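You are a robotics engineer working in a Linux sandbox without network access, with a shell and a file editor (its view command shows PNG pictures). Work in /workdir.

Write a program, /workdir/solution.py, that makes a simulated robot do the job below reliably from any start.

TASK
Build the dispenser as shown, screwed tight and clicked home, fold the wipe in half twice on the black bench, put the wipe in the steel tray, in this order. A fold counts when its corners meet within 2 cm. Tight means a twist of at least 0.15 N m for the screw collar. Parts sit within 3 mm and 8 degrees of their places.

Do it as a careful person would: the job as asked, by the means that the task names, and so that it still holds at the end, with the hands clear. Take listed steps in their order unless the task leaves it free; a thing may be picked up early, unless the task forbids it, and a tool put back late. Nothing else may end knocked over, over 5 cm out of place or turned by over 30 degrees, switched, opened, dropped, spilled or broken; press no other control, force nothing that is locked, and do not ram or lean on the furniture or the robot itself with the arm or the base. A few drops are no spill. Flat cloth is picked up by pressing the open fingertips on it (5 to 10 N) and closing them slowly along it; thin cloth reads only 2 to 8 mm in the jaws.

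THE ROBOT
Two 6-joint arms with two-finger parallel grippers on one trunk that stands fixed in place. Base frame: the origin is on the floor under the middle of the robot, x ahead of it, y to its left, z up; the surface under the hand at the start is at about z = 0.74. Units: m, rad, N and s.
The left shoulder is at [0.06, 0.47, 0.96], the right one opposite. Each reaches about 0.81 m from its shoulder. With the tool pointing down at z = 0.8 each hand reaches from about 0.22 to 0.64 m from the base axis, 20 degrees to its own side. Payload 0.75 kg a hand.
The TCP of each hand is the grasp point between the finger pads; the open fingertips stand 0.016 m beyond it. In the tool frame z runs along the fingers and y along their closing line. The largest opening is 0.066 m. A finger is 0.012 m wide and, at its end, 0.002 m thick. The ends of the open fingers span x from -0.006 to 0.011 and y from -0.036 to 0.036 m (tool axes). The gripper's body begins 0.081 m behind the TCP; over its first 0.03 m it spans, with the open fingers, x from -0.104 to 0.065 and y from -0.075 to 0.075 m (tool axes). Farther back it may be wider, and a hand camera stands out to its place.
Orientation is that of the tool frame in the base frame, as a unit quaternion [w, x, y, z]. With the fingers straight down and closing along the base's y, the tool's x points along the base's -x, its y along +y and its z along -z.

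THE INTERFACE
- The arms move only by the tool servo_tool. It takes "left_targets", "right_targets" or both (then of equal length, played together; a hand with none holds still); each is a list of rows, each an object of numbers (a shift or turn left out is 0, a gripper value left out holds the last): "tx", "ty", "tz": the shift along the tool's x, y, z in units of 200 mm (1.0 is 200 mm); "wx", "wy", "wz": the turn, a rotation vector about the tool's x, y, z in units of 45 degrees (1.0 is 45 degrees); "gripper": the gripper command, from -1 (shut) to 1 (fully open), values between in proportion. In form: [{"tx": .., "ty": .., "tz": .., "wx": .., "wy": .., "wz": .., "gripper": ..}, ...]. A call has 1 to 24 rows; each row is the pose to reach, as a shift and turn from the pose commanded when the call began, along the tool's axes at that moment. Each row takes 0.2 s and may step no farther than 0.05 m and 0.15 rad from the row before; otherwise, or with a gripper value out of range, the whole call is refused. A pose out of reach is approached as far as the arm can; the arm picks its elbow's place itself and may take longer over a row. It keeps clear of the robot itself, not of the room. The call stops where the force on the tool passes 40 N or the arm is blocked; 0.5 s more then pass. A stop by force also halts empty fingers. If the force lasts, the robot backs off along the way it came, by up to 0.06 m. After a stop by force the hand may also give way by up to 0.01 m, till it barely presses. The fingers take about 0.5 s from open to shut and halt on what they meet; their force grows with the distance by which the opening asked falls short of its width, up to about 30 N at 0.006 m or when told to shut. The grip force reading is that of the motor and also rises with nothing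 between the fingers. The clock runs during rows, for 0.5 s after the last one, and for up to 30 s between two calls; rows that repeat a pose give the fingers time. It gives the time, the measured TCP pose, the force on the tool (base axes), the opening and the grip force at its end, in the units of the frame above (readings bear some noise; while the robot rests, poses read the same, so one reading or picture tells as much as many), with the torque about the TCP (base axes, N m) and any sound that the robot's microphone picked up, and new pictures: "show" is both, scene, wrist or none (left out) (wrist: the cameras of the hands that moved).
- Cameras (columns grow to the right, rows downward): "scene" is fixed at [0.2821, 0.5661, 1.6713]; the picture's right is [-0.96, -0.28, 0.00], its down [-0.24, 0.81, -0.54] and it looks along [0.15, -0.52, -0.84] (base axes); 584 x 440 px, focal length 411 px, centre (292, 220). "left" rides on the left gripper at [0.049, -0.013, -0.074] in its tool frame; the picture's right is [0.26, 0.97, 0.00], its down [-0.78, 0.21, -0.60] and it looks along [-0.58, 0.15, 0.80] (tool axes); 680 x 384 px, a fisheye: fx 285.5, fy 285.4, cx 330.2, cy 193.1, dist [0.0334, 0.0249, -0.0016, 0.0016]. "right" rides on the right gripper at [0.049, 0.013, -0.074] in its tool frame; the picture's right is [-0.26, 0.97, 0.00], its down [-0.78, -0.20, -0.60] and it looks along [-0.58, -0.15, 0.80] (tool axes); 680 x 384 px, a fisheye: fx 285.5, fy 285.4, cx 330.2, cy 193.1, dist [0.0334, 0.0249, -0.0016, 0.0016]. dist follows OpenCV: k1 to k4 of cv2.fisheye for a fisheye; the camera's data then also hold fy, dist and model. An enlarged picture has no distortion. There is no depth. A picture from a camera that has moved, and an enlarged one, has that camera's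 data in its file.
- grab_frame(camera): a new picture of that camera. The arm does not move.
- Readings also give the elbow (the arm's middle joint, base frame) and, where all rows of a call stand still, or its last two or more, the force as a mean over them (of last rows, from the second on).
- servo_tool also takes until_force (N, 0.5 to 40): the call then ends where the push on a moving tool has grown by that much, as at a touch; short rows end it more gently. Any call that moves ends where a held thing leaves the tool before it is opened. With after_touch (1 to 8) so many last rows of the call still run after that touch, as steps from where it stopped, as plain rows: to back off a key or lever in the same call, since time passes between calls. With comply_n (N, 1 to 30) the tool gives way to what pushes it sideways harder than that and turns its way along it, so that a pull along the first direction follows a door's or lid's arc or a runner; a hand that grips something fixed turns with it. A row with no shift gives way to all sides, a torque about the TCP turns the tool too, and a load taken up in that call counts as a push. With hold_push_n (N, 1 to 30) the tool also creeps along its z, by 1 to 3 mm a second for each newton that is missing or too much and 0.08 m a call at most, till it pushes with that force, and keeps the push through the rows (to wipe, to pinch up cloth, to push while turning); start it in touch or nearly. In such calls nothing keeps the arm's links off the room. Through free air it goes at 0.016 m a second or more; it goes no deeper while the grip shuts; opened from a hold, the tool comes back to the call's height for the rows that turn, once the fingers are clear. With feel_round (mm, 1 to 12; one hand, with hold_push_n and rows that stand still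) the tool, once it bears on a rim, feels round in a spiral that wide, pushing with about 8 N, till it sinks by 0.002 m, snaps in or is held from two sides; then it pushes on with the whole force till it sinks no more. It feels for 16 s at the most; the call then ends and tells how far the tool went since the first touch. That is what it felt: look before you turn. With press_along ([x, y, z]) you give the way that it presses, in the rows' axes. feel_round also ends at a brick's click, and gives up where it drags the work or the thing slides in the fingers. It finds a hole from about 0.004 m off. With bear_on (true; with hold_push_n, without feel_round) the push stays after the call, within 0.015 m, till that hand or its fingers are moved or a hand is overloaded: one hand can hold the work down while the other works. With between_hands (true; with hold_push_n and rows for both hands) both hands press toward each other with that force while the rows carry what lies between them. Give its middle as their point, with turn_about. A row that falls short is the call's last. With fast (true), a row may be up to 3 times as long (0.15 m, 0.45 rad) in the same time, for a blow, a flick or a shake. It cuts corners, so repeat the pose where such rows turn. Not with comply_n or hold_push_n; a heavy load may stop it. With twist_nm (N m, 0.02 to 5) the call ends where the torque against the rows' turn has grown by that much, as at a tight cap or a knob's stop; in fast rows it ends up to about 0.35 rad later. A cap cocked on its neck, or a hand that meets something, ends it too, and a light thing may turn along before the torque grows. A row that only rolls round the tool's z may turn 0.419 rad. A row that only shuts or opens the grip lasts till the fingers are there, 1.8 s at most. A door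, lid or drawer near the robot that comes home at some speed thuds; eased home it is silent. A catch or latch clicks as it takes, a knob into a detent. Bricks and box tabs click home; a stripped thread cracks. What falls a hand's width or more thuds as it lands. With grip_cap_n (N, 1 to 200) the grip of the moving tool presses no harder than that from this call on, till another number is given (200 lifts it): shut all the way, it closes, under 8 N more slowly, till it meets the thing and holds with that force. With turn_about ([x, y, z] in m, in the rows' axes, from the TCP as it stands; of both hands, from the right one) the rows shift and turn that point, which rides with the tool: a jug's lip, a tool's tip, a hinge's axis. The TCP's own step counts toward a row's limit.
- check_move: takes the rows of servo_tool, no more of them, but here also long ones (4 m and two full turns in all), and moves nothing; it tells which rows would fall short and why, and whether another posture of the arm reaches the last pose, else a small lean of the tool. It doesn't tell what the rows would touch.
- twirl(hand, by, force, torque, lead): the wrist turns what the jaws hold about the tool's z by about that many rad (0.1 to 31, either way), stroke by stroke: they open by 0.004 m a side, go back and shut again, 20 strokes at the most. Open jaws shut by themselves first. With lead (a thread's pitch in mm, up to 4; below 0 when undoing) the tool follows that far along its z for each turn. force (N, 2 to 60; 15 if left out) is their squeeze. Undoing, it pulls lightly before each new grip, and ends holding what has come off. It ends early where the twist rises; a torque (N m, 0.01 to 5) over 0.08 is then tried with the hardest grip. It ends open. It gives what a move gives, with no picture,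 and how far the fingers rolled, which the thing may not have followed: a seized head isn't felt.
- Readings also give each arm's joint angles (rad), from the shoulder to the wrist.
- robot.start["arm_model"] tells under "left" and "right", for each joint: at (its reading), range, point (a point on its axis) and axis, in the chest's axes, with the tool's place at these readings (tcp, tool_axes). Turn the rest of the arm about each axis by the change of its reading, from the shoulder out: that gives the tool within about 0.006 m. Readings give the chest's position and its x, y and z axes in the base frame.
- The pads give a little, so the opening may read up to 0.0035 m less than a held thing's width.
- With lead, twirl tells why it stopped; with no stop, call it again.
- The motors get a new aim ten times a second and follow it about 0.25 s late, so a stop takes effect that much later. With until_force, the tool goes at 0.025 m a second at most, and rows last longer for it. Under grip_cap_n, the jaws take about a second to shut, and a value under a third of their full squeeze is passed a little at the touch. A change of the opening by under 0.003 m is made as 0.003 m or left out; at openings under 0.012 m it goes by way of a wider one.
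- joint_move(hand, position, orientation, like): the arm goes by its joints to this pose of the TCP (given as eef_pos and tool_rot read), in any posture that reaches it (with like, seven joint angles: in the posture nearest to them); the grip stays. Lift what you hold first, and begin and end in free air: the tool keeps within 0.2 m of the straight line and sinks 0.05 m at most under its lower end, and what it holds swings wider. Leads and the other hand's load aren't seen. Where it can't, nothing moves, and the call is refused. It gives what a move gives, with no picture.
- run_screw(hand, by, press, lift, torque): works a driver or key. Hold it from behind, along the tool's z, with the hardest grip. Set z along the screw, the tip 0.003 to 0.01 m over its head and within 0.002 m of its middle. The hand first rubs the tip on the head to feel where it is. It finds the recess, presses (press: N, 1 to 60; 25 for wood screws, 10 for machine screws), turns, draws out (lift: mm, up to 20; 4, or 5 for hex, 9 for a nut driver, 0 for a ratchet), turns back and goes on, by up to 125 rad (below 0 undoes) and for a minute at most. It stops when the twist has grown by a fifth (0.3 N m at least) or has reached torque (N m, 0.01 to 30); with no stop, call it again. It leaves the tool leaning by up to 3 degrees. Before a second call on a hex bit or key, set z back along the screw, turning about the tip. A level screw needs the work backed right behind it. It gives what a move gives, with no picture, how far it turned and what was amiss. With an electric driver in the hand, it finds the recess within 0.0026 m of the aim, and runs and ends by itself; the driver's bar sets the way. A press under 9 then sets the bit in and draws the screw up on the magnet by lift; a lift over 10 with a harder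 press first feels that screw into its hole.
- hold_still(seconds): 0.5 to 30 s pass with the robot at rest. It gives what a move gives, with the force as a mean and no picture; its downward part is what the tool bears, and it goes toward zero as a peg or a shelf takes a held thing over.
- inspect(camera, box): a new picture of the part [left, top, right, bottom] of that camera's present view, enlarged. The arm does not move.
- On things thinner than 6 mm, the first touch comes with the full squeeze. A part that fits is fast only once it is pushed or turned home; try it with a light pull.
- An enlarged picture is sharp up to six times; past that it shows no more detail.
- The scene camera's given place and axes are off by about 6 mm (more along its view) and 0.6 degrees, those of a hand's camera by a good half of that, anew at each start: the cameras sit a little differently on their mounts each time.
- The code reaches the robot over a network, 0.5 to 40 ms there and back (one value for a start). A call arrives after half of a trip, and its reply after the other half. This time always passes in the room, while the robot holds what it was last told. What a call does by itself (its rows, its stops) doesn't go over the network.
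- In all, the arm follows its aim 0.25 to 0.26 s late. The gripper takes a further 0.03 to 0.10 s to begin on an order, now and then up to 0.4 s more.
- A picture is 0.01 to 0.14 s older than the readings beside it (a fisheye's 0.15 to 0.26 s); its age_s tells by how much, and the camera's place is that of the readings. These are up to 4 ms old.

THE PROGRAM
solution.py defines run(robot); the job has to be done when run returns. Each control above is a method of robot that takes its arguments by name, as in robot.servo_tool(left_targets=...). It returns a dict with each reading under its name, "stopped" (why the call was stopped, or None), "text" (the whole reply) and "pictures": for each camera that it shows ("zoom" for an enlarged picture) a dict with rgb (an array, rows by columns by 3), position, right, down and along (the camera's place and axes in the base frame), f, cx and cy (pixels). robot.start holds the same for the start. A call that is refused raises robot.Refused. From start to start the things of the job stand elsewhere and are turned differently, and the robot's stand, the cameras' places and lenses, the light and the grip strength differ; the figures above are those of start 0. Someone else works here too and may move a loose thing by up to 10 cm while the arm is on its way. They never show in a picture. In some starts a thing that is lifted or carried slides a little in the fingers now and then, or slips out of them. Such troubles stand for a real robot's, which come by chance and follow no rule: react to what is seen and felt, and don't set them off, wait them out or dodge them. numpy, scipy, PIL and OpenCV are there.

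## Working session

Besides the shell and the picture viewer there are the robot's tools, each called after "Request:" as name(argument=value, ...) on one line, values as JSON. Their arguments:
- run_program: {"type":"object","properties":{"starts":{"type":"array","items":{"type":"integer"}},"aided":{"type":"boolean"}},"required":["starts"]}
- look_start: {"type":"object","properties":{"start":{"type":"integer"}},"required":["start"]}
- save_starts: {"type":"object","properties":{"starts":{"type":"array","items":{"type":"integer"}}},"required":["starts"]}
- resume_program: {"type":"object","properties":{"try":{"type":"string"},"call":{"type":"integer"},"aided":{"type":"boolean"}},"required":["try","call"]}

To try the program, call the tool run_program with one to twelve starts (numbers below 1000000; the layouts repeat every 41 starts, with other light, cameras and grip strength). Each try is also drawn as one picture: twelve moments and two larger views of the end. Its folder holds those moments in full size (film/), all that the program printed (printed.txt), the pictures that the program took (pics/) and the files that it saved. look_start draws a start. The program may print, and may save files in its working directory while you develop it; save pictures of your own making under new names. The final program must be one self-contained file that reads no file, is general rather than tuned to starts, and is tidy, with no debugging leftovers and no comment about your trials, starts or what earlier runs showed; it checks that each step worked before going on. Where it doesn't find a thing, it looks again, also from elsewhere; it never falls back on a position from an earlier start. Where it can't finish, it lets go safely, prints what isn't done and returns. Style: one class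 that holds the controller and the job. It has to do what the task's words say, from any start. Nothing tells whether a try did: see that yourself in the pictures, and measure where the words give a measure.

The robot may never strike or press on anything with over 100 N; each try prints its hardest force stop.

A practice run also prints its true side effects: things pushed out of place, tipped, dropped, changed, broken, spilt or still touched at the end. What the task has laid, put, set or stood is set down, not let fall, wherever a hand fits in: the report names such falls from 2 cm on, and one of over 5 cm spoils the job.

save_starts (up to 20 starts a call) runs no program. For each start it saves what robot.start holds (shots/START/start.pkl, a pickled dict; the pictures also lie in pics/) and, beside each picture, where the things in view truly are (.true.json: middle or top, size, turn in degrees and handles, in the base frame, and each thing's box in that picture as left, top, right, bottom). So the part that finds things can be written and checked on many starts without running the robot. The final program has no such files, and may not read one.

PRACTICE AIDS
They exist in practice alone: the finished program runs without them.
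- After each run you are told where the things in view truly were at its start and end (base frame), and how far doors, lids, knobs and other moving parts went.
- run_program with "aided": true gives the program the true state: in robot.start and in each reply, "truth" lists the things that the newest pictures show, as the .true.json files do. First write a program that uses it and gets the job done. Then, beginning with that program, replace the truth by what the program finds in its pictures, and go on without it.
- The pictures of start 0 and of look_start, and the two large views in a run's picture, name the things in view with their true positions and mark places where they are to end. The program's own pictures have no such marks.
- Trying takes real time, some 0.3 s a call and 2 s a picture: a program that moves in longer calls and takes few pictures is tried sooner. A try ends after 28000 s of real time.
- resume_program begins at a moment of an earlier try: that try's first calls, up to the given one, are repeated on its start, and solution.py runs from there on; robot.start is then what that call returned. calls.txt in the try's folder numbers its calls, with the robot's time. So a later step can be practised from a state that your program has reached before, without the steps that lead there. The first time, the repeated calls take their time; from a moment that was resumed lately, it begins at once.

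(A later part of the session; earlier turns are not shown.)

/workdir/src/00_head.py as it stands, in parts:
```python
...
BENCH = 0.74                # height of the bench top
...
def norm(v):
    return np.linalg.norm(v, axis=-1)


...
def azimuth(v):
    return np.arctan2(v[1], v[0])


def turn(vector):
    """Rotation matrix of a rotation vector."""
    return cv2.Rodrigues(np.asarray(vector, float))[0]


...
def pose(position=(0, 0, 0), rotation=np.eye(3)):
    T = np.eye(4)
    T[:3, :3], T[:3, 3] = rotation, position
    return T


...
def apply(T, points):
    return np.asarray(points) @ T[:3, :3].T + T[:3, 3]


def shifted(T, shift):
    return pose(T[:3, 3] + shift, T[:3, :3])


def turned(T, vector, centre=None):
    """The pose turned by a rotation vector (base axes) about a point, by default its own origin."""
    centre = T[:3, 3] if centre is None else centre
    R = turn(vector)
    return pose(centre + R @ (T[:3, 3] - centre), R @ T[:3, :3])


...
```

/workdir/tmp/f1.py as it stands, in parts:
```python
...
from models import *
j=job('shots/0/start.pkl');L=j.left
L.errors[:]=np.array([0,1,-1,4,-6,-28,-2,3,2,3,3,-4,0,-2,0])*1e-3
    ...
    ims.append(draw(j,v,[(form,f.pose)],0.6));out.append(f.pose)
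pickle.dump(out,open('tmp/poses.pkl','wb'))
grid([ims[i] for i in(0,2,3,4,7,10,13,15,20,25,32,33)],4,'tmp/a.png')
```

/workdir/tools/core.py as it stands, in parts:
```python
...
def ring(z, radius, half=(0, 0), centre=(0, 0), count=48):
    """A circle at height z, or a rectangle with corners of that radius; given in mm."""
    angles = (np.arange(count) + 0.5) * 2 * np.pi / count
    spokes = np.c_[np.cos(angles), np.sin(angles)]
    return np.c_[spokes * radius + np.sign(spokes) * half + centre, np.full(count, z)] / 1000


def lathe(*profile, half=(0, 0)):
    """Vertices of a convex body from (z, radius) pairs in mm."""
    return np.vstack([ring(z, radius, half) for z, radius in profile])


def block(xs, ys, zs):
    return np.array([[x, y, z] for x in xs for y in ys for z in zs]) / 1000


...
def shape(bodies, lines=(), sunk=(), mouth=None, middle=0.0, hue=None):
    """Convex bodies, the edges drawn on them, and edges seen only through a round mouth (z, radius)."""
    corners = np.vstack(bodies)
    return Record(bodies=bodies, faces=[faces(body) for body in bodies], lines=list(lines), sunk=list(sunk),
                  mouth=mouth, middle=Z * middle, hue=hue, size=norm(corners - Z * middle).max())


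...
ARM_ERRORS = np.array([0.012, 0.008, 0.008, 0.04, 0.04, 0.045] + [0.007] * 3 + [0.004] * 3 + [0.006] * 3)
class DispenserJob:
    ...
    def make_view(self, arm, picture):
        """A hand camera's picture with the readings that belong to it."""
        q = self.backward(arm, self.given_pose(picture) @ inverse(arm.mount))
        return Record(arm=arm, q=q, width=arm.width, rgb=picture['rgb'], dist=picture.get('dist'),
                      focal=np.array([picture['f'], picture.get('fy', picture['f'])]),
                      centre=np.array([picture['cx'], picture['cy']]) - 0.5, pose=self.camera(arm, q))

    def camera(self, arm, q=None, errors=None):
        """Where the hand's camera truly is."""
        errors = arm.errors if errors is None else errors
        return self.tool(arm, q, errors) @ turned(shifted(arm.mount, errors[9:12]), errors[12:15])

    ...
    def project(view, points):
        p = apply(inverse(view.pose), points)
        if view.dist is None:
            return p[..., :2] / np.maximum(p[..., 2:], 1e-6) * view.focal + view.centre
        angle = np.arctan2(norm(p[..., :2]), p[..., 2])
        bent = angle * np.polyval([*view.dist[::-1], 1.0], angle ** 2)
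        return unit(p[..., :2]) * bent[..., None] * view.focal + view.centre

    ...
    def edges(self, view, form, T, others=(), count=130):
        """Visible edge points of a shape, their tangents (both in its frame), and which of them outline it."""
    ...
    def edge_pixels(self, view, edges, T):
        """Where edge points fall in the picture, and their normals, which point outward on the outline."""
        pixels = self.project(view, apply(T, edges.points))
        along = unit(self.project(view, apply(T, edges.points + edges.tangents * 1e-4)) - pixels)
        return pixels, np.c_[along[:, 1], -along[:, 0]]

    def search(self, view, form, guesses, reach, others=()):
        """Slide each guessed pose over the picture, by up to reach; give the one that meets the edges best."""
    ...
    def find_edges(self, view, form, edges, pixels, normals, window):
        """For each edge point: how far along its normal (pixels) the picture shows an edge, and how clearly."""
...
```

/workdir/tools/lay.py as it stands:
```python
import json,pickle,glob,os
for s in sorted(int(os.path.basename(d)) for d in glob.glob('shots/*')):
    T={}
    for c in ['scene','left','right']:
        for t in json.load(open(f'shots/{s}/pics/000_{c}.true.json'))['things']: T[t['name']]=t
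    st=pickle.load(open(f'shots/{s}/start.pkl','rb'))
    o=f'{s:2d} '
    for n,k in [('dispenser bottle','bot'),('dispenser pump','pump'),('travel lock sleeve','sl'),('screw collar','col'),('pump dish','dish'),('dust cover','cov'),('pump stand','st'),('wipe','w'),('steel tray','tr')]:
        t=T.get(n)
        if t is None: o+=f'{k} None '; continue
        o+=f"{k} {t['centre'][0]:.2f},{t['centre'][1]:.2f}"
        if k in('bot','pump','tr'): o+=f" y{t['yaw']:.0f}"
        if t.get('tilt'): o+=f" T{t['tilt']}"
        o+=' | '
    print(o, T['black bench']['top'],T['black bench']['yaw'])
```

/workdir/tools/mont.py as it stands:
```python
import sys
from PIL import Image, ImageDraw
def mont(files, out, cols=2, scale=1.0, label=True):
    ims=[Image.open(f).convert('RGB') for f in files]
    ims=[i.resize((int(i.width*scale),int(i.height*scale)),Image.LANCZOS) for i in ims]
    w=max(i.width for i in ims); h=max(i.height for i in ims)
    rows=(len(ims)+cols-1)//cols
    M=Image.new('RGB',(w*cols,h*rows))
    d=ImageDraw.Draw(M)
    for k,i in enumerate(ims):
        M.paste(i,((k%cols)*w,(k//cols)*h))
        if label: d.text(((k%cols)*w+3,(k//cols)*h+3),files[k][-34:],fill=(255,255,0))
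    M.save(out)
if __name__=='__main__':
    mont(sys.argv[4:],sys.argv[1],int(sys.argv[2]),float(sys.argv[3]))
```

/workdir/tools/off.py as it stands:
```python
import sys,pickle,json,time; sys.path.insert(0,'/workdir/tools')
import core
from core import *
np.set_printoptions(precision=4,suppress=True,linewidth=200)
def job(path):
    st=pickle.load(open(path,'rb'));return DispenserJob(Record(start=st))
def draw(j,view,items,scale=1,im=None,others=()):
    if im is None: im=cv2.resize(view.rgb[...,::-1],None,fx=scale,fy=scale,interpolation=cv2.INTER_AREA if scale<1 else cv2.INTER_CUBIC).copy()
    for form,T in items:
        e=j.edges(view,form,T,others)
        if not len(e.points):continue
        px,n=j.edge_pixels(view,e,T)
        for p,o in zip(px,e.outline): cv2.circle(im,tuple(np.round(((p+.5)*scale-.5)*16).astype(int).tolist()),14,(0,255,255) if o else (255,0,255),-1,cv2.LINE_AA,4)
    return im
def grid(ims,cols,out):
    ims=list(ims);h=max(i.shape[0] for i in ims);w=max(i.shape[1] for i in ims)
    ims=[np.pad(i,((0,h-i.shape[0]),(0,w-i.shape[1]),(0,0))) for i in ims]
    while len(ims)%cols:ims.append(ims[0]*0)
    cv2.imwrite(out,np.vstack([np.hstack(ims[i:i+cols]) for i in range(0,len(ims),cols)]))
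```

View /workdir/start0/pics/000_scene.png

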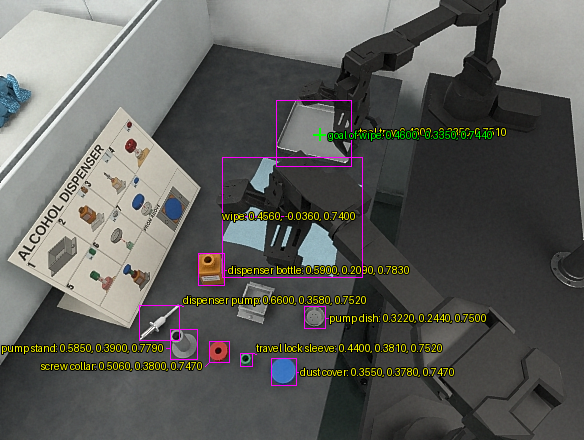

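View /workdir/tmp/a.png

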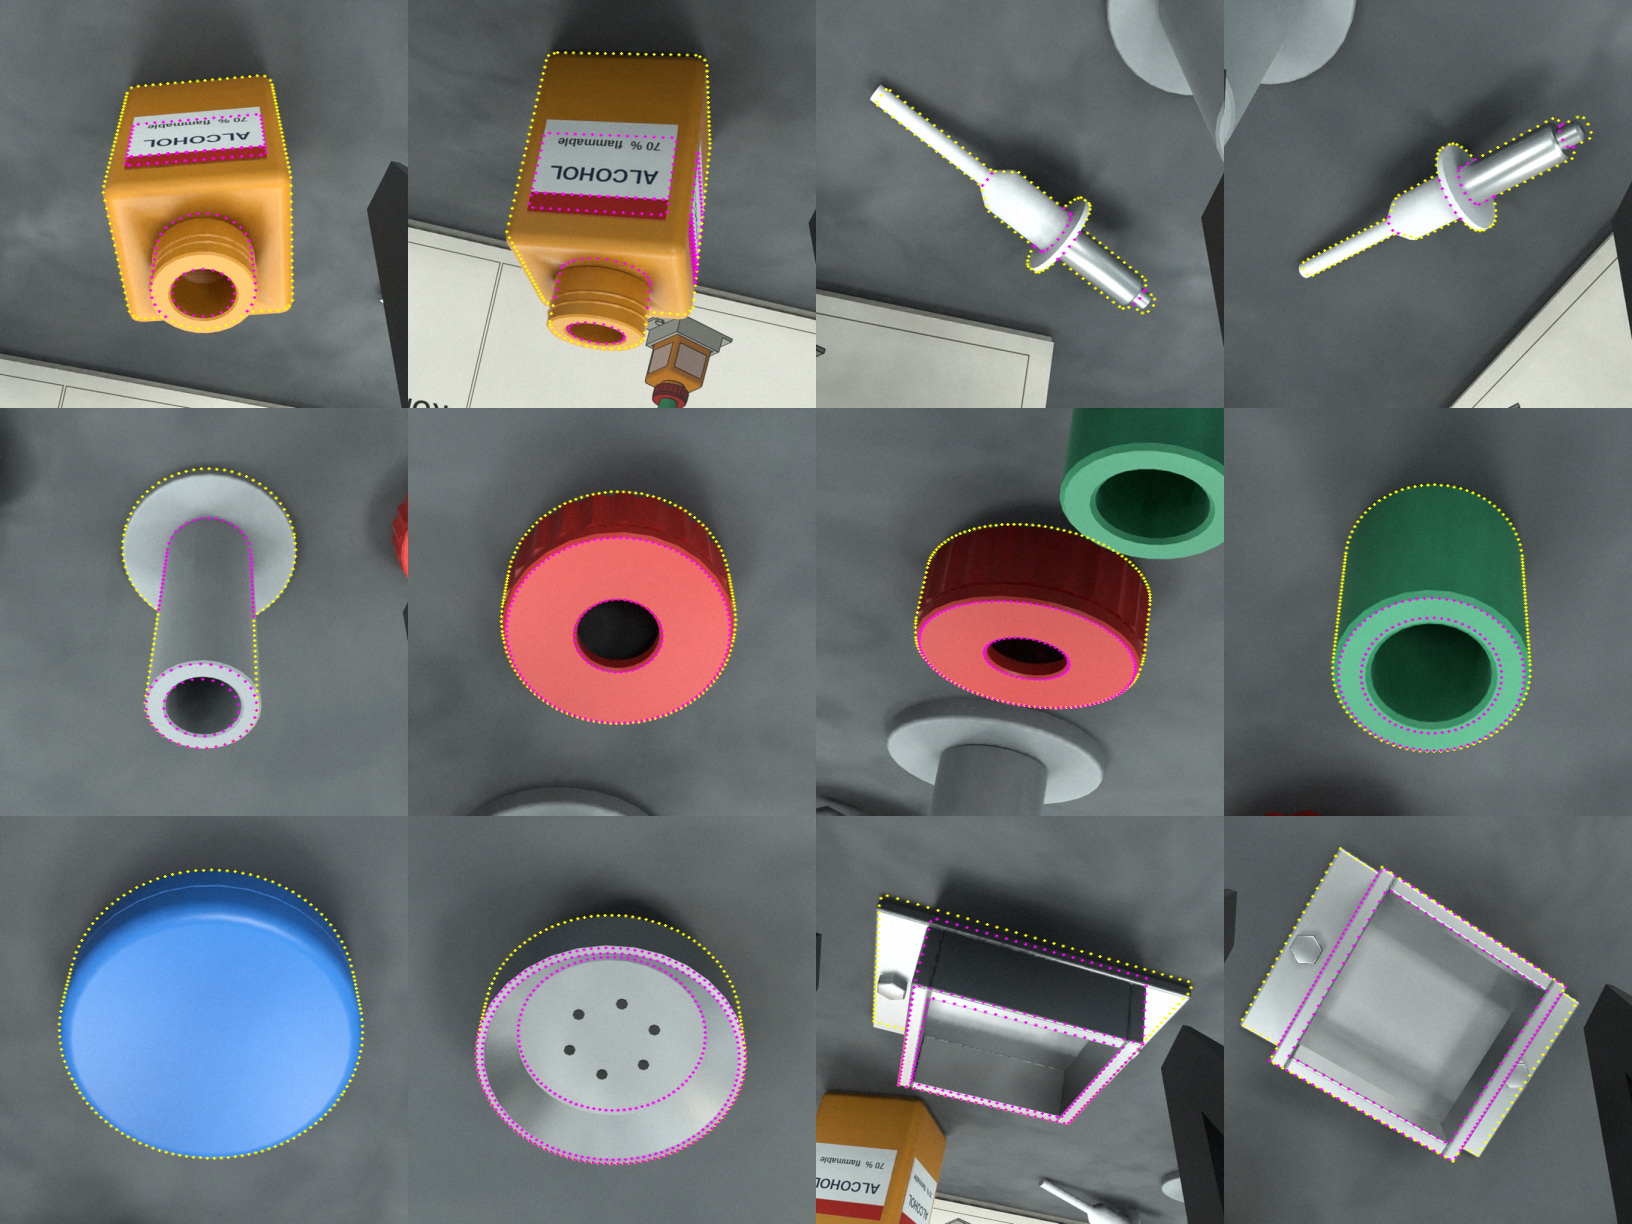

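View /workdir/start0/pics/000_left.png

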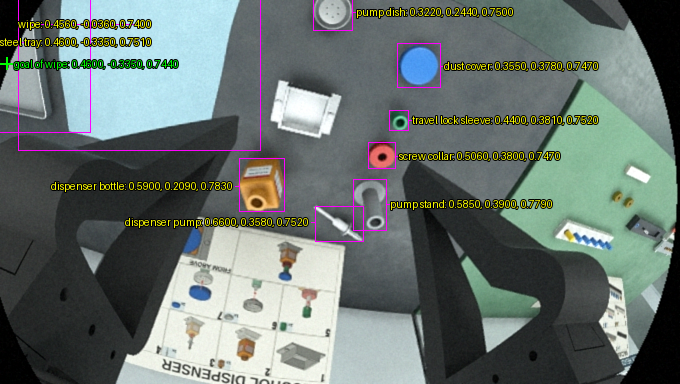

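```bash
cd /workdir && ls runs/001_start0 runs/001_start0/pics runs/003_start0 runs/003_start0/pics | head -120; python tools/lay.py
```

```text
runs/001_start0:
calls.txt
film
film.png
pics
printed.txt
solution.py
z_p1.png
z_p2.png
z_p3.png
z_p4.png
z_s1.png
z_s2.png
z_s3.png
z_s4.png
z_s5.png
z_sheet.png

runs/001_start0/pics:
000_left.json
000_left.png
000_right.json
000_right.png
000_scene.json
000_scene.png
001_zoom.json
001_zoom.png
002_zoom.json
002_zoom.png
003_zoom.json
003_zoom.png
004_zoom.json
004_zoom.png
005_zoom.json
005_zoom.png
006_zoom.json
006_zoom.png
007_zoom.json
007_zoom.png
008_zoom.json
008_zoom.png
009_zoom.json
009_zoom.png
010_zoom.json
010_zoom.png

runs/003_start0:
ba.pkl
calls.txt
film
film.png
log.pkl
pics
printed.txt
solution.py

runs/003_start0/pics:
000_left.json
000_left.png
000_right.json
000_right.png
000_scene.json
000_scene.png
006_left.json
006_left.png
020_left.json
020_left.png
035_left.json
035_left.png
049_left.json
049_left.png
064_left.json
064_left.png
078_left.json
078_left.png
093_left.json
093_left.png
107_left.json
107_left.png
122_left.json
122_left.png
136_left.json
136_left.png
151_left.json
151_left.png
165_left.json
165_left.png
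180_left.json
180_left.png
182_left.json
182_left.png
185_left.json
185_left.png
187_left.json
187_left.png
189_left.json
189_left.png
192_left.json
192_left.png
194_left.json
194_left.png
197_left.json
197_left.png
199_left.json
199_left.png
201_left.json
201_left.png
204_left.json
204_left.png
206_left.json
206_left.png
208_left.json
208_left.png
210_left.json
210_left.png
213_left.json
213_left.png
215_left.json
215_left.png
217_left.json
 0 bot 0.59,0.21 y-68 | pump 0.66,0.36 y157 T81 | sl 0.44,0.38 | col 0.51,0.38 | dish 0.32,0.24 | cov 0.35,0.38 | st 0.58,0.39 | w 0.46,-0.04 | tr 0.46,-0.34 y-90 |  [0.602, 0.0, 0.74] -90.0
 1 bot 0.46,0.36 y-137 | pump 0.51,0.12 y75 T81 | sl 0.38,0.37 | col 0.59,0.17 | dish 0.44,0.44 | cov 0.32,0.27 | st 0.58,0.39 | w 0.44,-0.04 | tr 0.46,-0.34 y-90 |  [0.602, 0.0, 0.74] -90.0
 2 bot 0.44,0.38 y32 | pump 0.58,0.51 y17 T81 | sl 0.43,0.30 | col 0.70,0.19 | dish 0.42,0.20 | cov 0.75,0.50 | st 0.64,0.39 | w 0.50,-0.03 | tr None  [0.652, 0.0, 0.74] -90.0
 3 bot 0.49,0.41 y-89 | pump 0.34,0.50 y-64 T81 | sl 0.34,0.18 | col 0.37,0.24 | dish 0.35,0.36 | cov 0.57,0.19 | st 0.58,0.39 | w 0.49,-0.02 | tr 0.46,-0.34 y-90 |  [0.602, 0.0, 0.74] -90.0
 4 bot 0.49,0.53 y21 | pump 0.38,0.30 y-46 T81 | sl 0.38,0.53 | col 0.57,0.28 | dish 0.30,0.18 | cov 0.44,0.42 | st 0.54,0.39 | w 0.45,-0.02 | tr 0.41,-0.34 y-90 |  [0.552, 0.0, 0.74] -90.0
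 5 bot 0.33,0.37 y-122 | pump 0.41,0.23 y114 T81 | sl 0.51,0.43 | col 0.55,0.35 | dish 0.59,0.23 | cov 0.53,0.53 | st 0.58,0.44 | w 0.51,0.01 | tr 0.46,-0.28 y-90 |  [0.602, 0.05, 0.74] -90.0
 6 bot 0.42,0.24 y115 | pump 0.49,0.15 y-109 T84 | sl 0.51,0.01 | col 0.53,0.30 | dish 0.37,0.34 | cov 0.56,0.17 | st 0.64,0.24 | w 0.56,-0.19 | tr None  [0.652, -0.15, 0.74] -90.0
 7 bot 0.40,0.34 y103 | pump 0.37,0.18 y-102 T81 | sl 0.32,0.35 | col 0.31,0.42 | dish 0.55,0.18 | cov 0.55,0.26 | st 0.58,0.39 | w 0.43,-0.01 | tr 0.46,-0.34 y-90 |  [0.602, 0.0, 0.74] -90.0
 8 bot 0.32,0.52 y151 | pump 0.60,0.22 y102 T81 | sl 0.60,0.17 | col 0.31,0.22 | dish 0.62,0.35 | cov 0.41,0.45 | st 0.54,0.44 | w 0.39,0.02 | tr 0.41,-0.28 y-90 |  [0.552, 0.05, 0.74] -90.0
 9 bot 0.40,0.44 y77 | pump 0.65,0.47 y177 T81 | sl 0.37,0.29 | col 0.31,0.26 | dish 0.51,0.48 | cov 0.59,0.32 | st 0.58,0.44 | w 0.45,0.04 | tr 0.46,-0.28 y-90 |  [0.602, 0.05, 0.74] -90.0
10 bot 0.30,0.48 y58 | pump 0.44,0.23 y129 T81 | sl 0.69,0.43 | col 0.25,0.22 | dish 0.34,0.22 | cov 0.29,0.32 | st 0.54,0.44 | w 0.46,0.01 | tr 0.41,-0.28 y-90 |  [0.552, 0.05, 0.74] -90.0
11 bot 0.41,0.27 y89 | pump 0.56,0.36 y-143 T81 | sl 0.42,0.40 | col 0.26,0.33 | dish 0.33,0.08 | cov 0.33,0.22 | st 0.54,0.29 | w 0.47,-0.10 | tr 0.41,-0.43 y-90 |  [0.552, -0.1, 0.74] -90.0
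12 bot 0.49,0.25 y-178 | pump 0.30,0.32 y6 T81 | sl 0.71,0.49 | col 0.39,0.55 | dish 0.48,0.53 | cov 0.36,0.46 | st 0.54,0.44 | w 0.38,0.01 | tr 0.41,-0.28 y-90 |  [0.552, 0.05, 0.74] -90.0
13 bot 0.57,0.31 y61 | pump 0.66,0.10 y50 T81 | sl 0.42,0.39 | col 0.66,0.39 | dish 0.45,0.09 | cov 0.43,0.18 | st None w 0.53,-0.13 | tr None  [0.702, -0.1, 0.74] -90.0
14 bot 0.31,0.15 y109 | pump 0.59,0.10 y-45 T81 | sl 0.46,0.38 | col 0.58,0.16 | dish 0.40,0.11 | cov 0.63,0.42 | st None w 0.51,-0.13 | tr 0.46,-0.43 y-90 |  [0.602, -0.1, 0.74] -90.0
15 bot 0.58,0.50 y72 | pump 0.36,0.17 y-93 T81 | sl 0.40,0.31 | col 0.31,0.35 | dish 0.58,0.19 | cov 0.69,0.39 | st 0.58,0.39 | w 0.47,-0.05 | tr 0.46,-0.34 y-90 |  [0.602, 0.0, 0.74] -90.0
16 bot 0.69,0.47 y1 | pump 0.35,0.53 y19 T81 | sl 0.60,0.20 | col 0.38,0.35 | dish 0.31,0.21 | cov 0.67,0.10 | st 0.58,0.39 | w 0.48,-0.03 | tr 0.46,-0.34 y-90 |  [0.602, 0.0, 0.74] -90.0
17 bot 0.37,0.39 y78 | pump 0.51,0.17 y-178 T81 | sl 0.49,0.43 | col 0.51,0.30 | dish 0.37,0.30 | cov 0.66,0.19 | st 0.58,0.34 | w 0.47,-0.10 | tr None  [0.602, -0.05, 0.74] -90.0
18 bot 0.32,0.26 y-172 | pump 0.42,0.47 y-24 T81 | sl 0.47,0.36 | col 0.56,0.26 | dish 0.32,0.40 | cov 0.55,0.35 | st 0.54,0.44 | w 0.46,0.00 | tr 0.41,-0.28 y-90 |  [0.552, 0.05, 0.74] -90.0
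19 bot 0.36,0.34 y-123 | pump 0.55,0.40 y-162 T81 | sl 0.66,0.16 | col 0.47,0.38 | dish 0.46,0.26 | cov 0.65,0.24 | st 0.64,0.39 | w 0.53,-0.06 | tr None  [0.652, 0.0, 0.74] -90.0
```

```bash
cd /workdir && python tools/mont.py tmp/b.png 2 1.0 runs/001_start0/z_p1.png runs/001_start0/z_p2.png runs/001_start0/z_p3.png runs/001_start0/z_p4.png; python - <<'E'
import pickle
S=pickle.load(open('/workdir/runs/005_start0/shots.pkl','rb'))
for i,s in enumerate(S): print(i,s['name'],s['pic']['rgb'].shape,round(s['pic']['f']),[round(x,2) for x in s['pic']['along']],[round(x,3) for x in s['pic']['position']], [k for k in s if k not in('name','pic')])
E
```

```text
0 dispenser bottle (680, 680, 3) 1066 [np.float64(0.58), np.float64(0.15), np.float64(-0.8)] [np.float64(0.482), np.float64(0.177), np.float64(0.951)] ['r']
1 dispenser bottle (680, 680, 3) 1045 [np.float64(0.31), np.float64(-0.52), np.float64(-0.8)] [np.float64(0.537), np.float64(0.303), np.float64(0.951)] ['r']
2 dispenser bottle (680, 680, 3) 1250 [np.float64(0.9), np.float64(0.15), np.float64(-0.42)] [np.float64(0.386), np.float64(0.174), np.float64(0.895)] ['r']
3 dispenser pump (680, 680, 3) 1106 [np.float64(0.58), np.float64(0.15), np.float64(-0.8)] [np.float64(0.549), np.float64(0.328), np.float64(0.927)] ['r']
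4 dispenser pump (680, 680, 3) 1082 [np.float64(0.31), np.float64(-0.52), np.float64(-0.8)] [np.float64(0.604), np.float64(0.456), np.float64(0.924)] ['r']
5 dispenser pump (680, 680, 3) 1630 [np.float64(0.89), np.float64(0.15), np.float64(-0.42)] [np.float64(0.398), np.float64(0.314), np.float64(0.896)] ['r']
6 pump stand (680, 680, 3) 1198 [np.float64(0.58), np.float64(0.15), np.float64(-0.8)] [np.float64(0.479), np.float64(0.359), np.float64(0.945)] ['r']
7 pump stand (680, 680, 3) 1210 [np.float64(0.01), np.float64(0.59), np.float64(-0.81)] [np.float64(0.585), np.float64(0.277), np.float64(0.946)] ['r']
8 pump stand (680, 680, 3) 1191 [np.float64(0.31), np.float64(-0.52), np.float64(-0.8)] [np.float64(0.532), np.float64(0.485), np.float64(0.946)] ['r']
9 pump stand (680, 680, 3) 1488 [np.float64(0.9), np.float64(0.15), np.float64(-0.42)] [np.float64(0.372), np.float64(0.355), np.float64(0.896)] ['r']
10 screw collar (680, 680, 3) 1579 [np.float64(0.58), np.float64(0.15), np.float64(-0.8)] [np.float64(0.417), np.float64(0.352), np.float64(0.888)] ['r']
11 screw collar (680, 680, 3) 2076 [np.float64(0.01), np.float64(0.59), np.float64(-0.81)] [np.float64(0.507), np.float64(0.258), np.float64(0.93)] ['r']
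12 screw collar (680, 680, 3) 1582 [np.float64(0.31), np.float64(-0.52), np.float64(-0.8)] [np.float64(0.46), np.float64(0.459), np.float64(0.89)] ['r']
13 screw collar (680, 680, 3) 1704 [np.float64(0.9), np.float64(0.16), np.float64(-0.42)] [np.float64(0.35), np.float64(0.352), np.float64(0.836)] ['r']
14 screw collar (680, 680, 3) 1874 [np.float64(0.13), np.float64(0.19), np.float64(-0.97)] [np.float64(0.489), np.float64(0.342), np.float64(0.941)] ['r']
15 travel lock sleeve (680, 680, 3) 2443 [np.float64(0.59), np.float64(0.15), np.float64(-0.8)] [np.float64(0.351), np.float64(0.355), np.float64(0.895)] ['r']
16 travel lock sleeve (680, 680, 3) 2479 [np.float64(0.02), np.float64(0.59), np.float64(-0.81)] [np.float64(0.442), np.float64(0.285), np.float64(0.897)] ['r']
17 travel lock sleeve (680, 680, 3) 2404 [np.float64(0.32), np.float64(-0.52), np.float64(-0.79)] [np.float64(0.395), np.float64(0.46), np.float64(0.894)] ['r']
18 travel lock sleeve (680, 680, 3) 2424 [np.float64(0.9), np.float64(0.15), np.float64(-0.41)] [np.float64(0.294), np.float64(0.355), np.float64(0.834)] ['r']
19 travel lock sleeve (680, 680, 3) 2471 [np.float64(0.13), np.float64(0.19), np.float64(-0.97)] [np.float64(0.429), np.float64(0.348), np.float64(0.921)] ['r']
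20 dust cover (680, 680, 3) 1597 [np.float64(0.59), np.float64(0.15), np.float64(-0.79)] [np.float64(0.267), np.float64(0.353), np.float64(0.89)] ['r']
21 dust cover (680, 680, 3) 1621 [np.float64(0.02), np.float64(0.59), np.float64(-0.81)] [np.float64(0.356), np.float64(0.281), np.float64(0.89)] ['r']
22 dust cover (680, 680, 3) 1568 [np.float64(0.31), np.float64(-0.52), np.float64(-0.79)] [np.float64(0.312), np.float64(0.458), np.float64(0.888)] ['r']
23 dust cover (680, 680, 3) 1635 [np.float64(0.13), np.float64(0.19), np.float64(-0.97)] [np.float64(0.344), np.float64(0.346), np.float64(0.918)] ['r']
24 pump dish (680, 680, 3) 1600 [np.float64(0.59), np.float64(0.15), np.float64(-0.8)] [np.float64(0.232), np.float64(0.22), np.float64(0.893)] ['r']
25 pump dish (680, 680, 3) 1644 [np.float64(0.02), np.float64(0.59), np.float64(-0.81)] [np.float64(0.322), np.float64(0.145), np.float64(0.894)] ['r']
26 pump dish (680, 680, 3) 1587 [np.float64(0.31), np.float64(-0.52), np.float64(-0.79)] [np.float64(0.276), np.float64(0.324), np.float64(0.893)] ['r']
27 pump dish (680, 680, 3) 1673 [np.float64(0.9), np.float64(0.15), np.float64(-0.41)] [np.float64(0.17), np.float64(0.218), np.float64(0.842)] ['r']
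28 pump dish (680, 680, 3) 1712 [np.float64(0.13), np.float64(0.19), np.float64(-0.97)] [np.float64(0.309), np.float64(0.212), np.float64(0.929)] ['r']
29 nest (680, 680, 3) 941 [np.float64(0.59), np.float64(0.15), np.float64(-0.8)] [np.float64(0.376), np.float64(0.225), np.float64(0.901)] ['r']
30 nest (680, 680, 3) 967 [np.float64(0.02), np.float64(0.59), np.float64(-0.81)] [np.float64(0.467), np.float64(0.154), np.float64(0.903)] ['r']
31 nest (680, 680, 3) 940 [np.float64(0.31), np.float64(-0.52), np.float64(-0.79)] [np.float64(0.42), np.float64(0.33), np.float64(0.902)] ['r']
32 nest (680, 680, 3) 954 [np.float64(0.9), np.float64(0.15), np.float64(-0.42)] [np.float64(0.314), np.float64(0.222), np.float64(0.844)] ['r']
33 nest (680, 680, 3) 974 [np.float64(0.13), np.float64(0.19), np.float64(-0.97)] [np.float64(0.452), np.float64(0.218), np.float64(0.927)] ['r']
34 fingers (384, 680, 3) 286 [np.float64(0.58), np.float64(0.16), np.float64(-0.8)] [np.float64(0.331), np.float64(0.016), np.float64(0.94)] ['r']
35 fingers (384, 680, 3) 286 [np.float64(0.58), np.float64(0.16), np.float64(-0.8)] [np.float64(0.331), np.float64(0.016), np.float64(0.94)] ['r']
36 fingers (384, 680, 3) 286 [np.float64(0.58), np.float64(0.16), np.float64(-0.8)] [np.float64(0.331), np.float64(0.016), np.float64(0.94)] ['r']
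37 fingers (384, 680, 3) 286 [np.float64(0.58), np.float64(0.15), np.float64(-0.8)] [np.float64(0.331), np.float64(0.016), np.float64(0.94)] ['r']
38 fingers (384, 680, 3) 286 [np.float64(0.57), np.float64(0.16), np.float64(-0.8)] [np.float64(0.331), np.float64(0.016), np.float64(0.941)] ['r']
```

View /workdir/tmp/b.png

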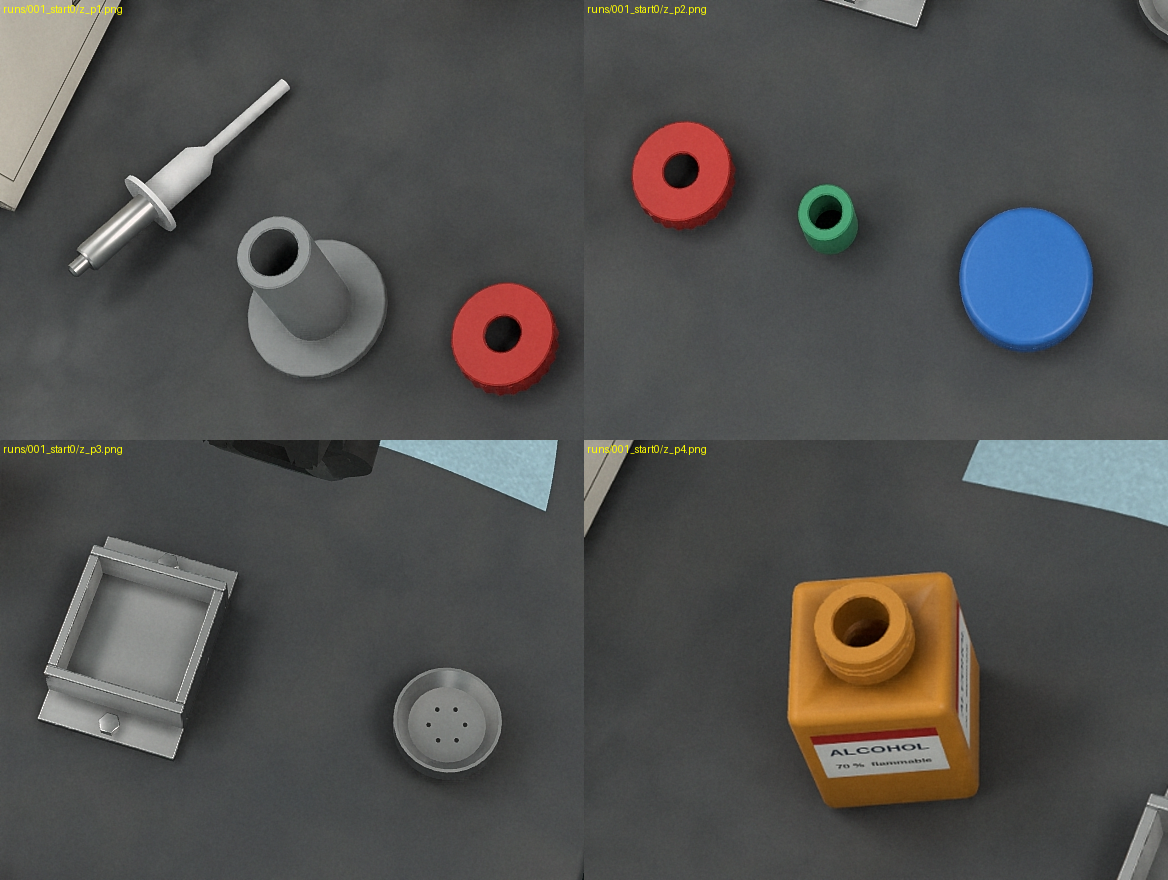

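```bash
cd /workdir && python tools/mont.py tmp/b.png 3 0.9 runs/001_start0/z_s1.png runs/001_start0/z_s2.png runs/001_start0/z_s3.png runs/001_start0/z_s4.png runs/001_start0/z_s5.png runs/001_start0/z_sheet.png
```

```text
(no output)
```

View /workdir/tmp/b.png

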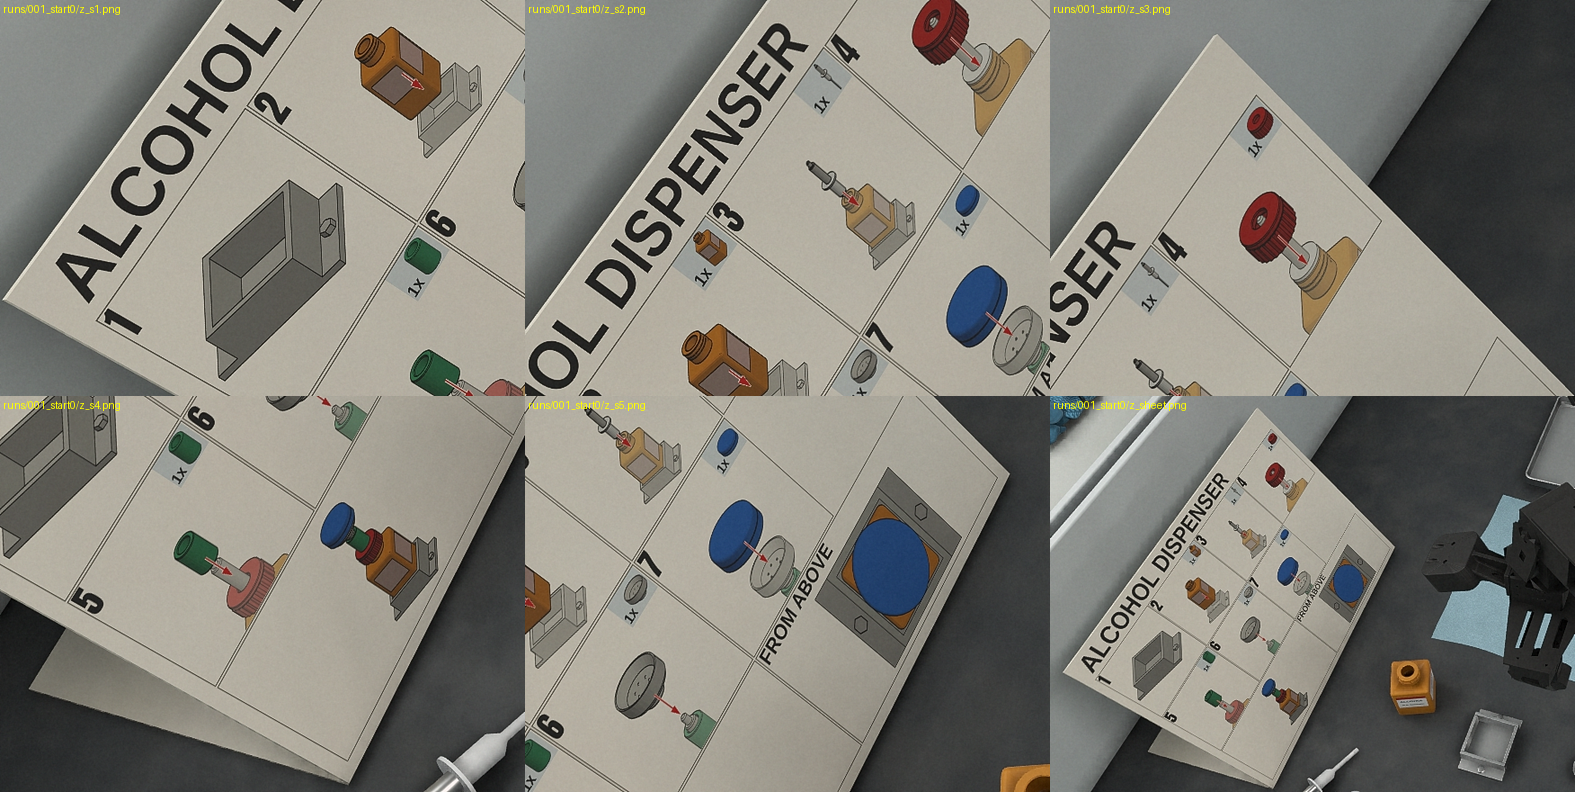

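```bash
cd /workdir && cat > tools/models.py <<'E'
from off import *
def label(w,a,b,c,h):
    o=[]
    for k in range(4):
        R=turn(Z*k*np.pi/2)
        o+= [np.array([[h,-w,a],[h,w,a],[h,w,b],[h,-w,b]])/1000@R.T,np.array([[h,-w,b],[h,w,b],[h,w,c],[h,-w,c]])/1000@R.T]
    return o
M={
'dispenser bottle':([22,4,68,14,14.3,86,8.5,20,29,54,59],lambda a,r,h,rn,rt,H,rh,w,l0,l1,l2:shape([np.vstack([lathe((0,r-2),(2,r),(h-2,r),(h,r-1.5),half=(a,a)),ring(72,rn)]),lathe((72,rn),(H-1,rt),(H,rt-.5))],[ring(H,rh)]+label(w,l0,l1,l2,a+r+0.1),middle=0.043,hue=(34,14))),
'dispenser pump':([3,72,29,22,8,14.5,2.5,6,34,3,41],lambda rt,L,c0,c1,rb,rf,t,rs,S,rn,N:shape([lathe((-L,rt),(-c0,rt)),lathe((-c0,rt),(-c1,rb),(0,rb)),lathe((0,rf),(t,rf)),lathe((t,rs),(S-.5,rs),(S,rs-.5)),lathe((S,rn),(N-0.5,rn),(N,rn-0.5))],middle=-0.0155)),
'pump stand':([27,4,13.5,79,9],lambda rb,hb,r,h,rh:shape([lathe((0,rb),(hb-1,rb),(hb,rb-1)),lathe((hb,r),(h-.5,r),(h,r-.5))],[ring(h-.2,r-.2),ring(h,rh)],middle=0.04)),
'screw collar':([20.5,20,14,19.5,7.5],lambda rr,r,h,rt,rh:shape([lathe((0,rr),(h-3,rr),(h-0.7,r),(h,rt))],[ring(h,rt),ring(h,rh)],middle=0.007,hue=(0,16))),
'travel lock sleeve':([11,25,10.4,7.2,0.5],lambda r,h,rt,rh,b:shape([lathe((0,r-b),(b,r),(h-r+rt,r),(h,rt))],[ring(h,rt),ring(h,rh)],middle=0.0125,hue=(152,25))),
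'dust cover':([27,15,2,27],lambda r,h,e,rb:shape([lathe((0,rb),(h-e,r),(h-e*.3,r-e*.3),(h,r-e))],middle=0.0075,hue=(214,20))),
'pump dish':([23.5,20,22.5,9,17,12,23],lambda r,h,ri,z0,rf,zf,r0:shape([lathe((0,7),(z0,r0),(h,r))],[ring(h,r),ring(h,ri)],[ring(zf,rf)],mouth=(h/1000,ri/1000-.0005),middle=0.015)),
'nest':([31,45,3,31,27.3,23],lambda a,b,t,o,i,h:shape([block((-a,a),(-b,b),(0,t)),block((-o,o),(-o,o),(t,h))],[ring(h,0,(o,o),count=4),ring(h,0,(i,i),count=4)],middle=0.015)),
}
E
cat > tmp/f2.py <<'E'
import sys;sys.path.insert(0,'tools')
from models import *
from scipy.spatial import cKDTree
j=job('shots/0/start.pkl');L=j.left
L.errors[:]=np.array([0,1,-1,4,-6,-28,-2,-1,0.5,3,3,-4,0,-2,0])*1e-3
S=[s for s in pickle.load(open('runs/005_start0/shots.pkl','rb')) if s['name']!='fingers']
P0=pickle.load(open('tmp/poses.pkl','rb'))
names=list(M);th={n:np.array(M[n][0],float) for n in names};th0={n:th[n].copy() for n in names}
V=[j.make_view(L,s['pic']) for s in S]
base={};dv=np.zeros((len(S),3))
for n in names:
    I=[i for i,s in enumerate(S) if s['name']==n];T=P0[I[0]].copy()
    T[:3,3]=np.mean([P0[i][:3,3] for i in I],0)+[0,-.004,-.0015]
    if 'er pump' not in n:T=pose([*T[:2,3],BENCH],turn(Z*azimuth(T[:3,0])))
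    base[n]=T;form=M[n][1](*th[n])
    for i in I:
        st=j.search(V[i],form,[T],0.006);dv[i]=st[:3,3]-T[:3,3]
off={};k=15
for n in names:off[n]=k;k+=6+len(th[n])
kv=k;N=k+3*len(S)
for it,slack in enumerate([.002,.0015,.001,.001,.0007,.0005,.0004,.0004,.0003]):
    H=np.zeros((N,N));g=np.zeros(N)
    forms={n:M[n][1](*th[n]) for n in names};pert={n:[M[n][1](*(th[n]+0.1*e)) for e in np.eye(len(th[n]))] for n in names}
    sup=[]
    for i,(s,v) in enumerate(zip(S,V)):
        n=s['name'];v.pose=j.camera(L,v.q);T=shifted(base[n],dv[i]);form=forms[n]
        e=j.edges(v,form,T,count=200);px,nr=j.edge_pixels(v,e,T);mid=apply(T,form.middle)
        w=max(1.5,slack*v.focal[0]/norm(mid-v.pose[:3,3]));miss,clear=j.find_edges(v,form,e,px,nr,w)
        pts=apply(T,e.points);pull=np.array([((j.project(v,pts+a*1e-4)-px)*nr).sum(1)*1e4 for a in(X,Y,Z)]).T
        J=np.zeros((len(px),N));o=off[n];J[:,o:o+3]=pull;J[:,o+3:o+6]=np.cross(pts-T[:3,3],pull);J[:,kv+3*i:kv+3*i+3]=pull
        for a in range(15):
            v2=Record(**vars(v));v2.pose=j.camera(L,v.q,L.errors+np.eye(15)[a]*1e-4);J[:,a]=((j.project(v2,pts)-px)*nr).sum(1)*1e4
        def dist(f):
            e2=j.edges(v,f,T,count=900);p2,n2=j.edge_pixels(v,e2,T)
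            d,ix=cKDTree(np.c_[p2,e2.source*100,n2*5]).query(np.c_[px,e.source*100,nr*5]);return np.where(d<6,((p2[ix]-px)*n2[ix]).sum(1),0)
        d0=dist(form)
        for a,f in enumerate(pert[n]):J[:,o+6+a]=(dist(f)-d0)/0.1
        wt=0.3*clear**2/(1+(miss/(w*.5))**2)**2
        H+=J.T@(J*wt[:,None]);g+=J.T@(wt*miss);sup.append(((clear>.3)&(abs(miss)<1.2)).mean())
    pr=np.zeros(N);dr=np.zeros(N);pr[:15]=1/ARM_ERRORS**2;dr[:15]=L.errors;pr[kv:]=1/0.0005**2;dr[kv:]=dv.ravel()
    for n in names:
        o=off[n];pr[o:o+6]=[1,1,1,1,1,1e2] if 'er pump' in n else [1,1,1e12,1e10,1e10,1e3 if n in('nest','dispenser bottle') else 1e10]
        if 'er pump' in n:a=base[n][:3,2];H[o+3:o+6,o+3:o+6]+=1e10*np.outer(a,a)
        pr[o+6:o+6+len(th[n])]=1/2.**2;dr[o+6:o+6+len(th[n])]=th[n]-th0[n]
    x=np.linalg.solve(H+np.diag(pr),g-pr*dr);L.errors+=x[:15];dv+=x[kv:].reshape(-1,3)
    for n in names:o=off[n];base[n]=shifted(turned(base[n],x[o+3:o+6]),x[o:o+3]);th[n]+=x[o+6:o+6+len(th[n])]
    print(it,np.mean(sup),dv.std(0)*1000)
print(np.round(L.errors*1000,1))
for n in names:print(n,np.round(th[n],2),base[n][:3,3],base[n][:3,2])
print(np.round(sup,2))
ims=[]
for i,(s,v) in enumerate(zip(S,V)):
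    n=s['name'];v.pose=j.camera(L,v.q);ims.append(draw(j,v,[(M[n][1](*th[n]),shifted(base[n],dv[i]))],0.75))
grid([ims[i] for i in(0,2,3,4,5,9,13,18,27)],3,'tmp/a.png');grid([ims[i] for i in(1,10,20,24,28,29,30,32,33)],3,'tmp/b.png')
E
time python tmp/f2.py
```

```text
0 0.26399862181259526 [0.3036 0.3076 0.3825]
1 0.5778407843917984 [0.2899 0.4139 0.4364]
2 0.6770051946556483 [0.3341 0.4412 0.4574]
3 0.784679011214139 [0.3745 0.427  0.4322]
4 0.837383029953096 [0.3806 0.4006 0.4399]
5 0.8364346541190557 [0.407  0.3759 0.4321]
6 0.8546178928088335 [0.4232 0.3562 0.411 ]
7 0.8630901125794865 [0.4195 0.3305 0.3786]
8 0.8774228974313912 [0.3981 0.3048 0.3404]
[  2.1   0.9   2.6   4.7  -7.9 -25.1  -0.1   0.1   1.4   3.5   1.8  -5.1   0.6   1.9  -0.7]
dispenser bottle [21.99  4.28 68.47 15.16 15.31 85.22  8.98 20.24 26.83 52.73 59.23] [0.5925 0.2113 0.74  ] [-0. -0.  1.]
dispenser pump [ 2.85 72.78 30.3  24.18  7.68 14.55  2.19  6.28 33.89  3.28 40.68] [0.668  0.3743 0.7521] [0.3665 0.9172 0.1562]
pump stand [28.35  1.26 14.34 76.12  9.3 ] [0.5878 0.3924 0.74  ] [-0. -0.  1.]
screw collar [21.09 20.76 13.51 20.6   7.37] [0.507 0.382 0.74 ] [0. 0. 1.]
travel lock sleeve [10.92 24.07 11.3   7.2  -0.4 ] [0.4415 0.3823 0.74  ] [0. 0. 1.]
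dust cover [27.46 13.7   1.76 27.52] [0.3569 0.38   0.74  ] [-0. -0.  1.]
pump dish [23.74 19.68 22.36  8.01 17.14 13.09 22.94] [0.3247 0.2463 0.74  ] [0. 0. 1.]
nest [32.1  46.36  1.2  32.16 28.08 21.41] [0.4678 0.2471 0.74  ] [-0.  0.  1.]
[0.86 0.85 0.78 0.88 0.94 0.86 0.96 0.96 0.92 0.75 0.52 0.84 0.84 0.77 0.54 0.98 0.99 0.99 0.82 0.98 1.   1.   1.   1.   0.91 0.89 0.89 0.85 1.   0.92 0.88 0.78 0.75 0.94]
real	0m27.674s
user	0m50.626s
sys	0m2.513s
```

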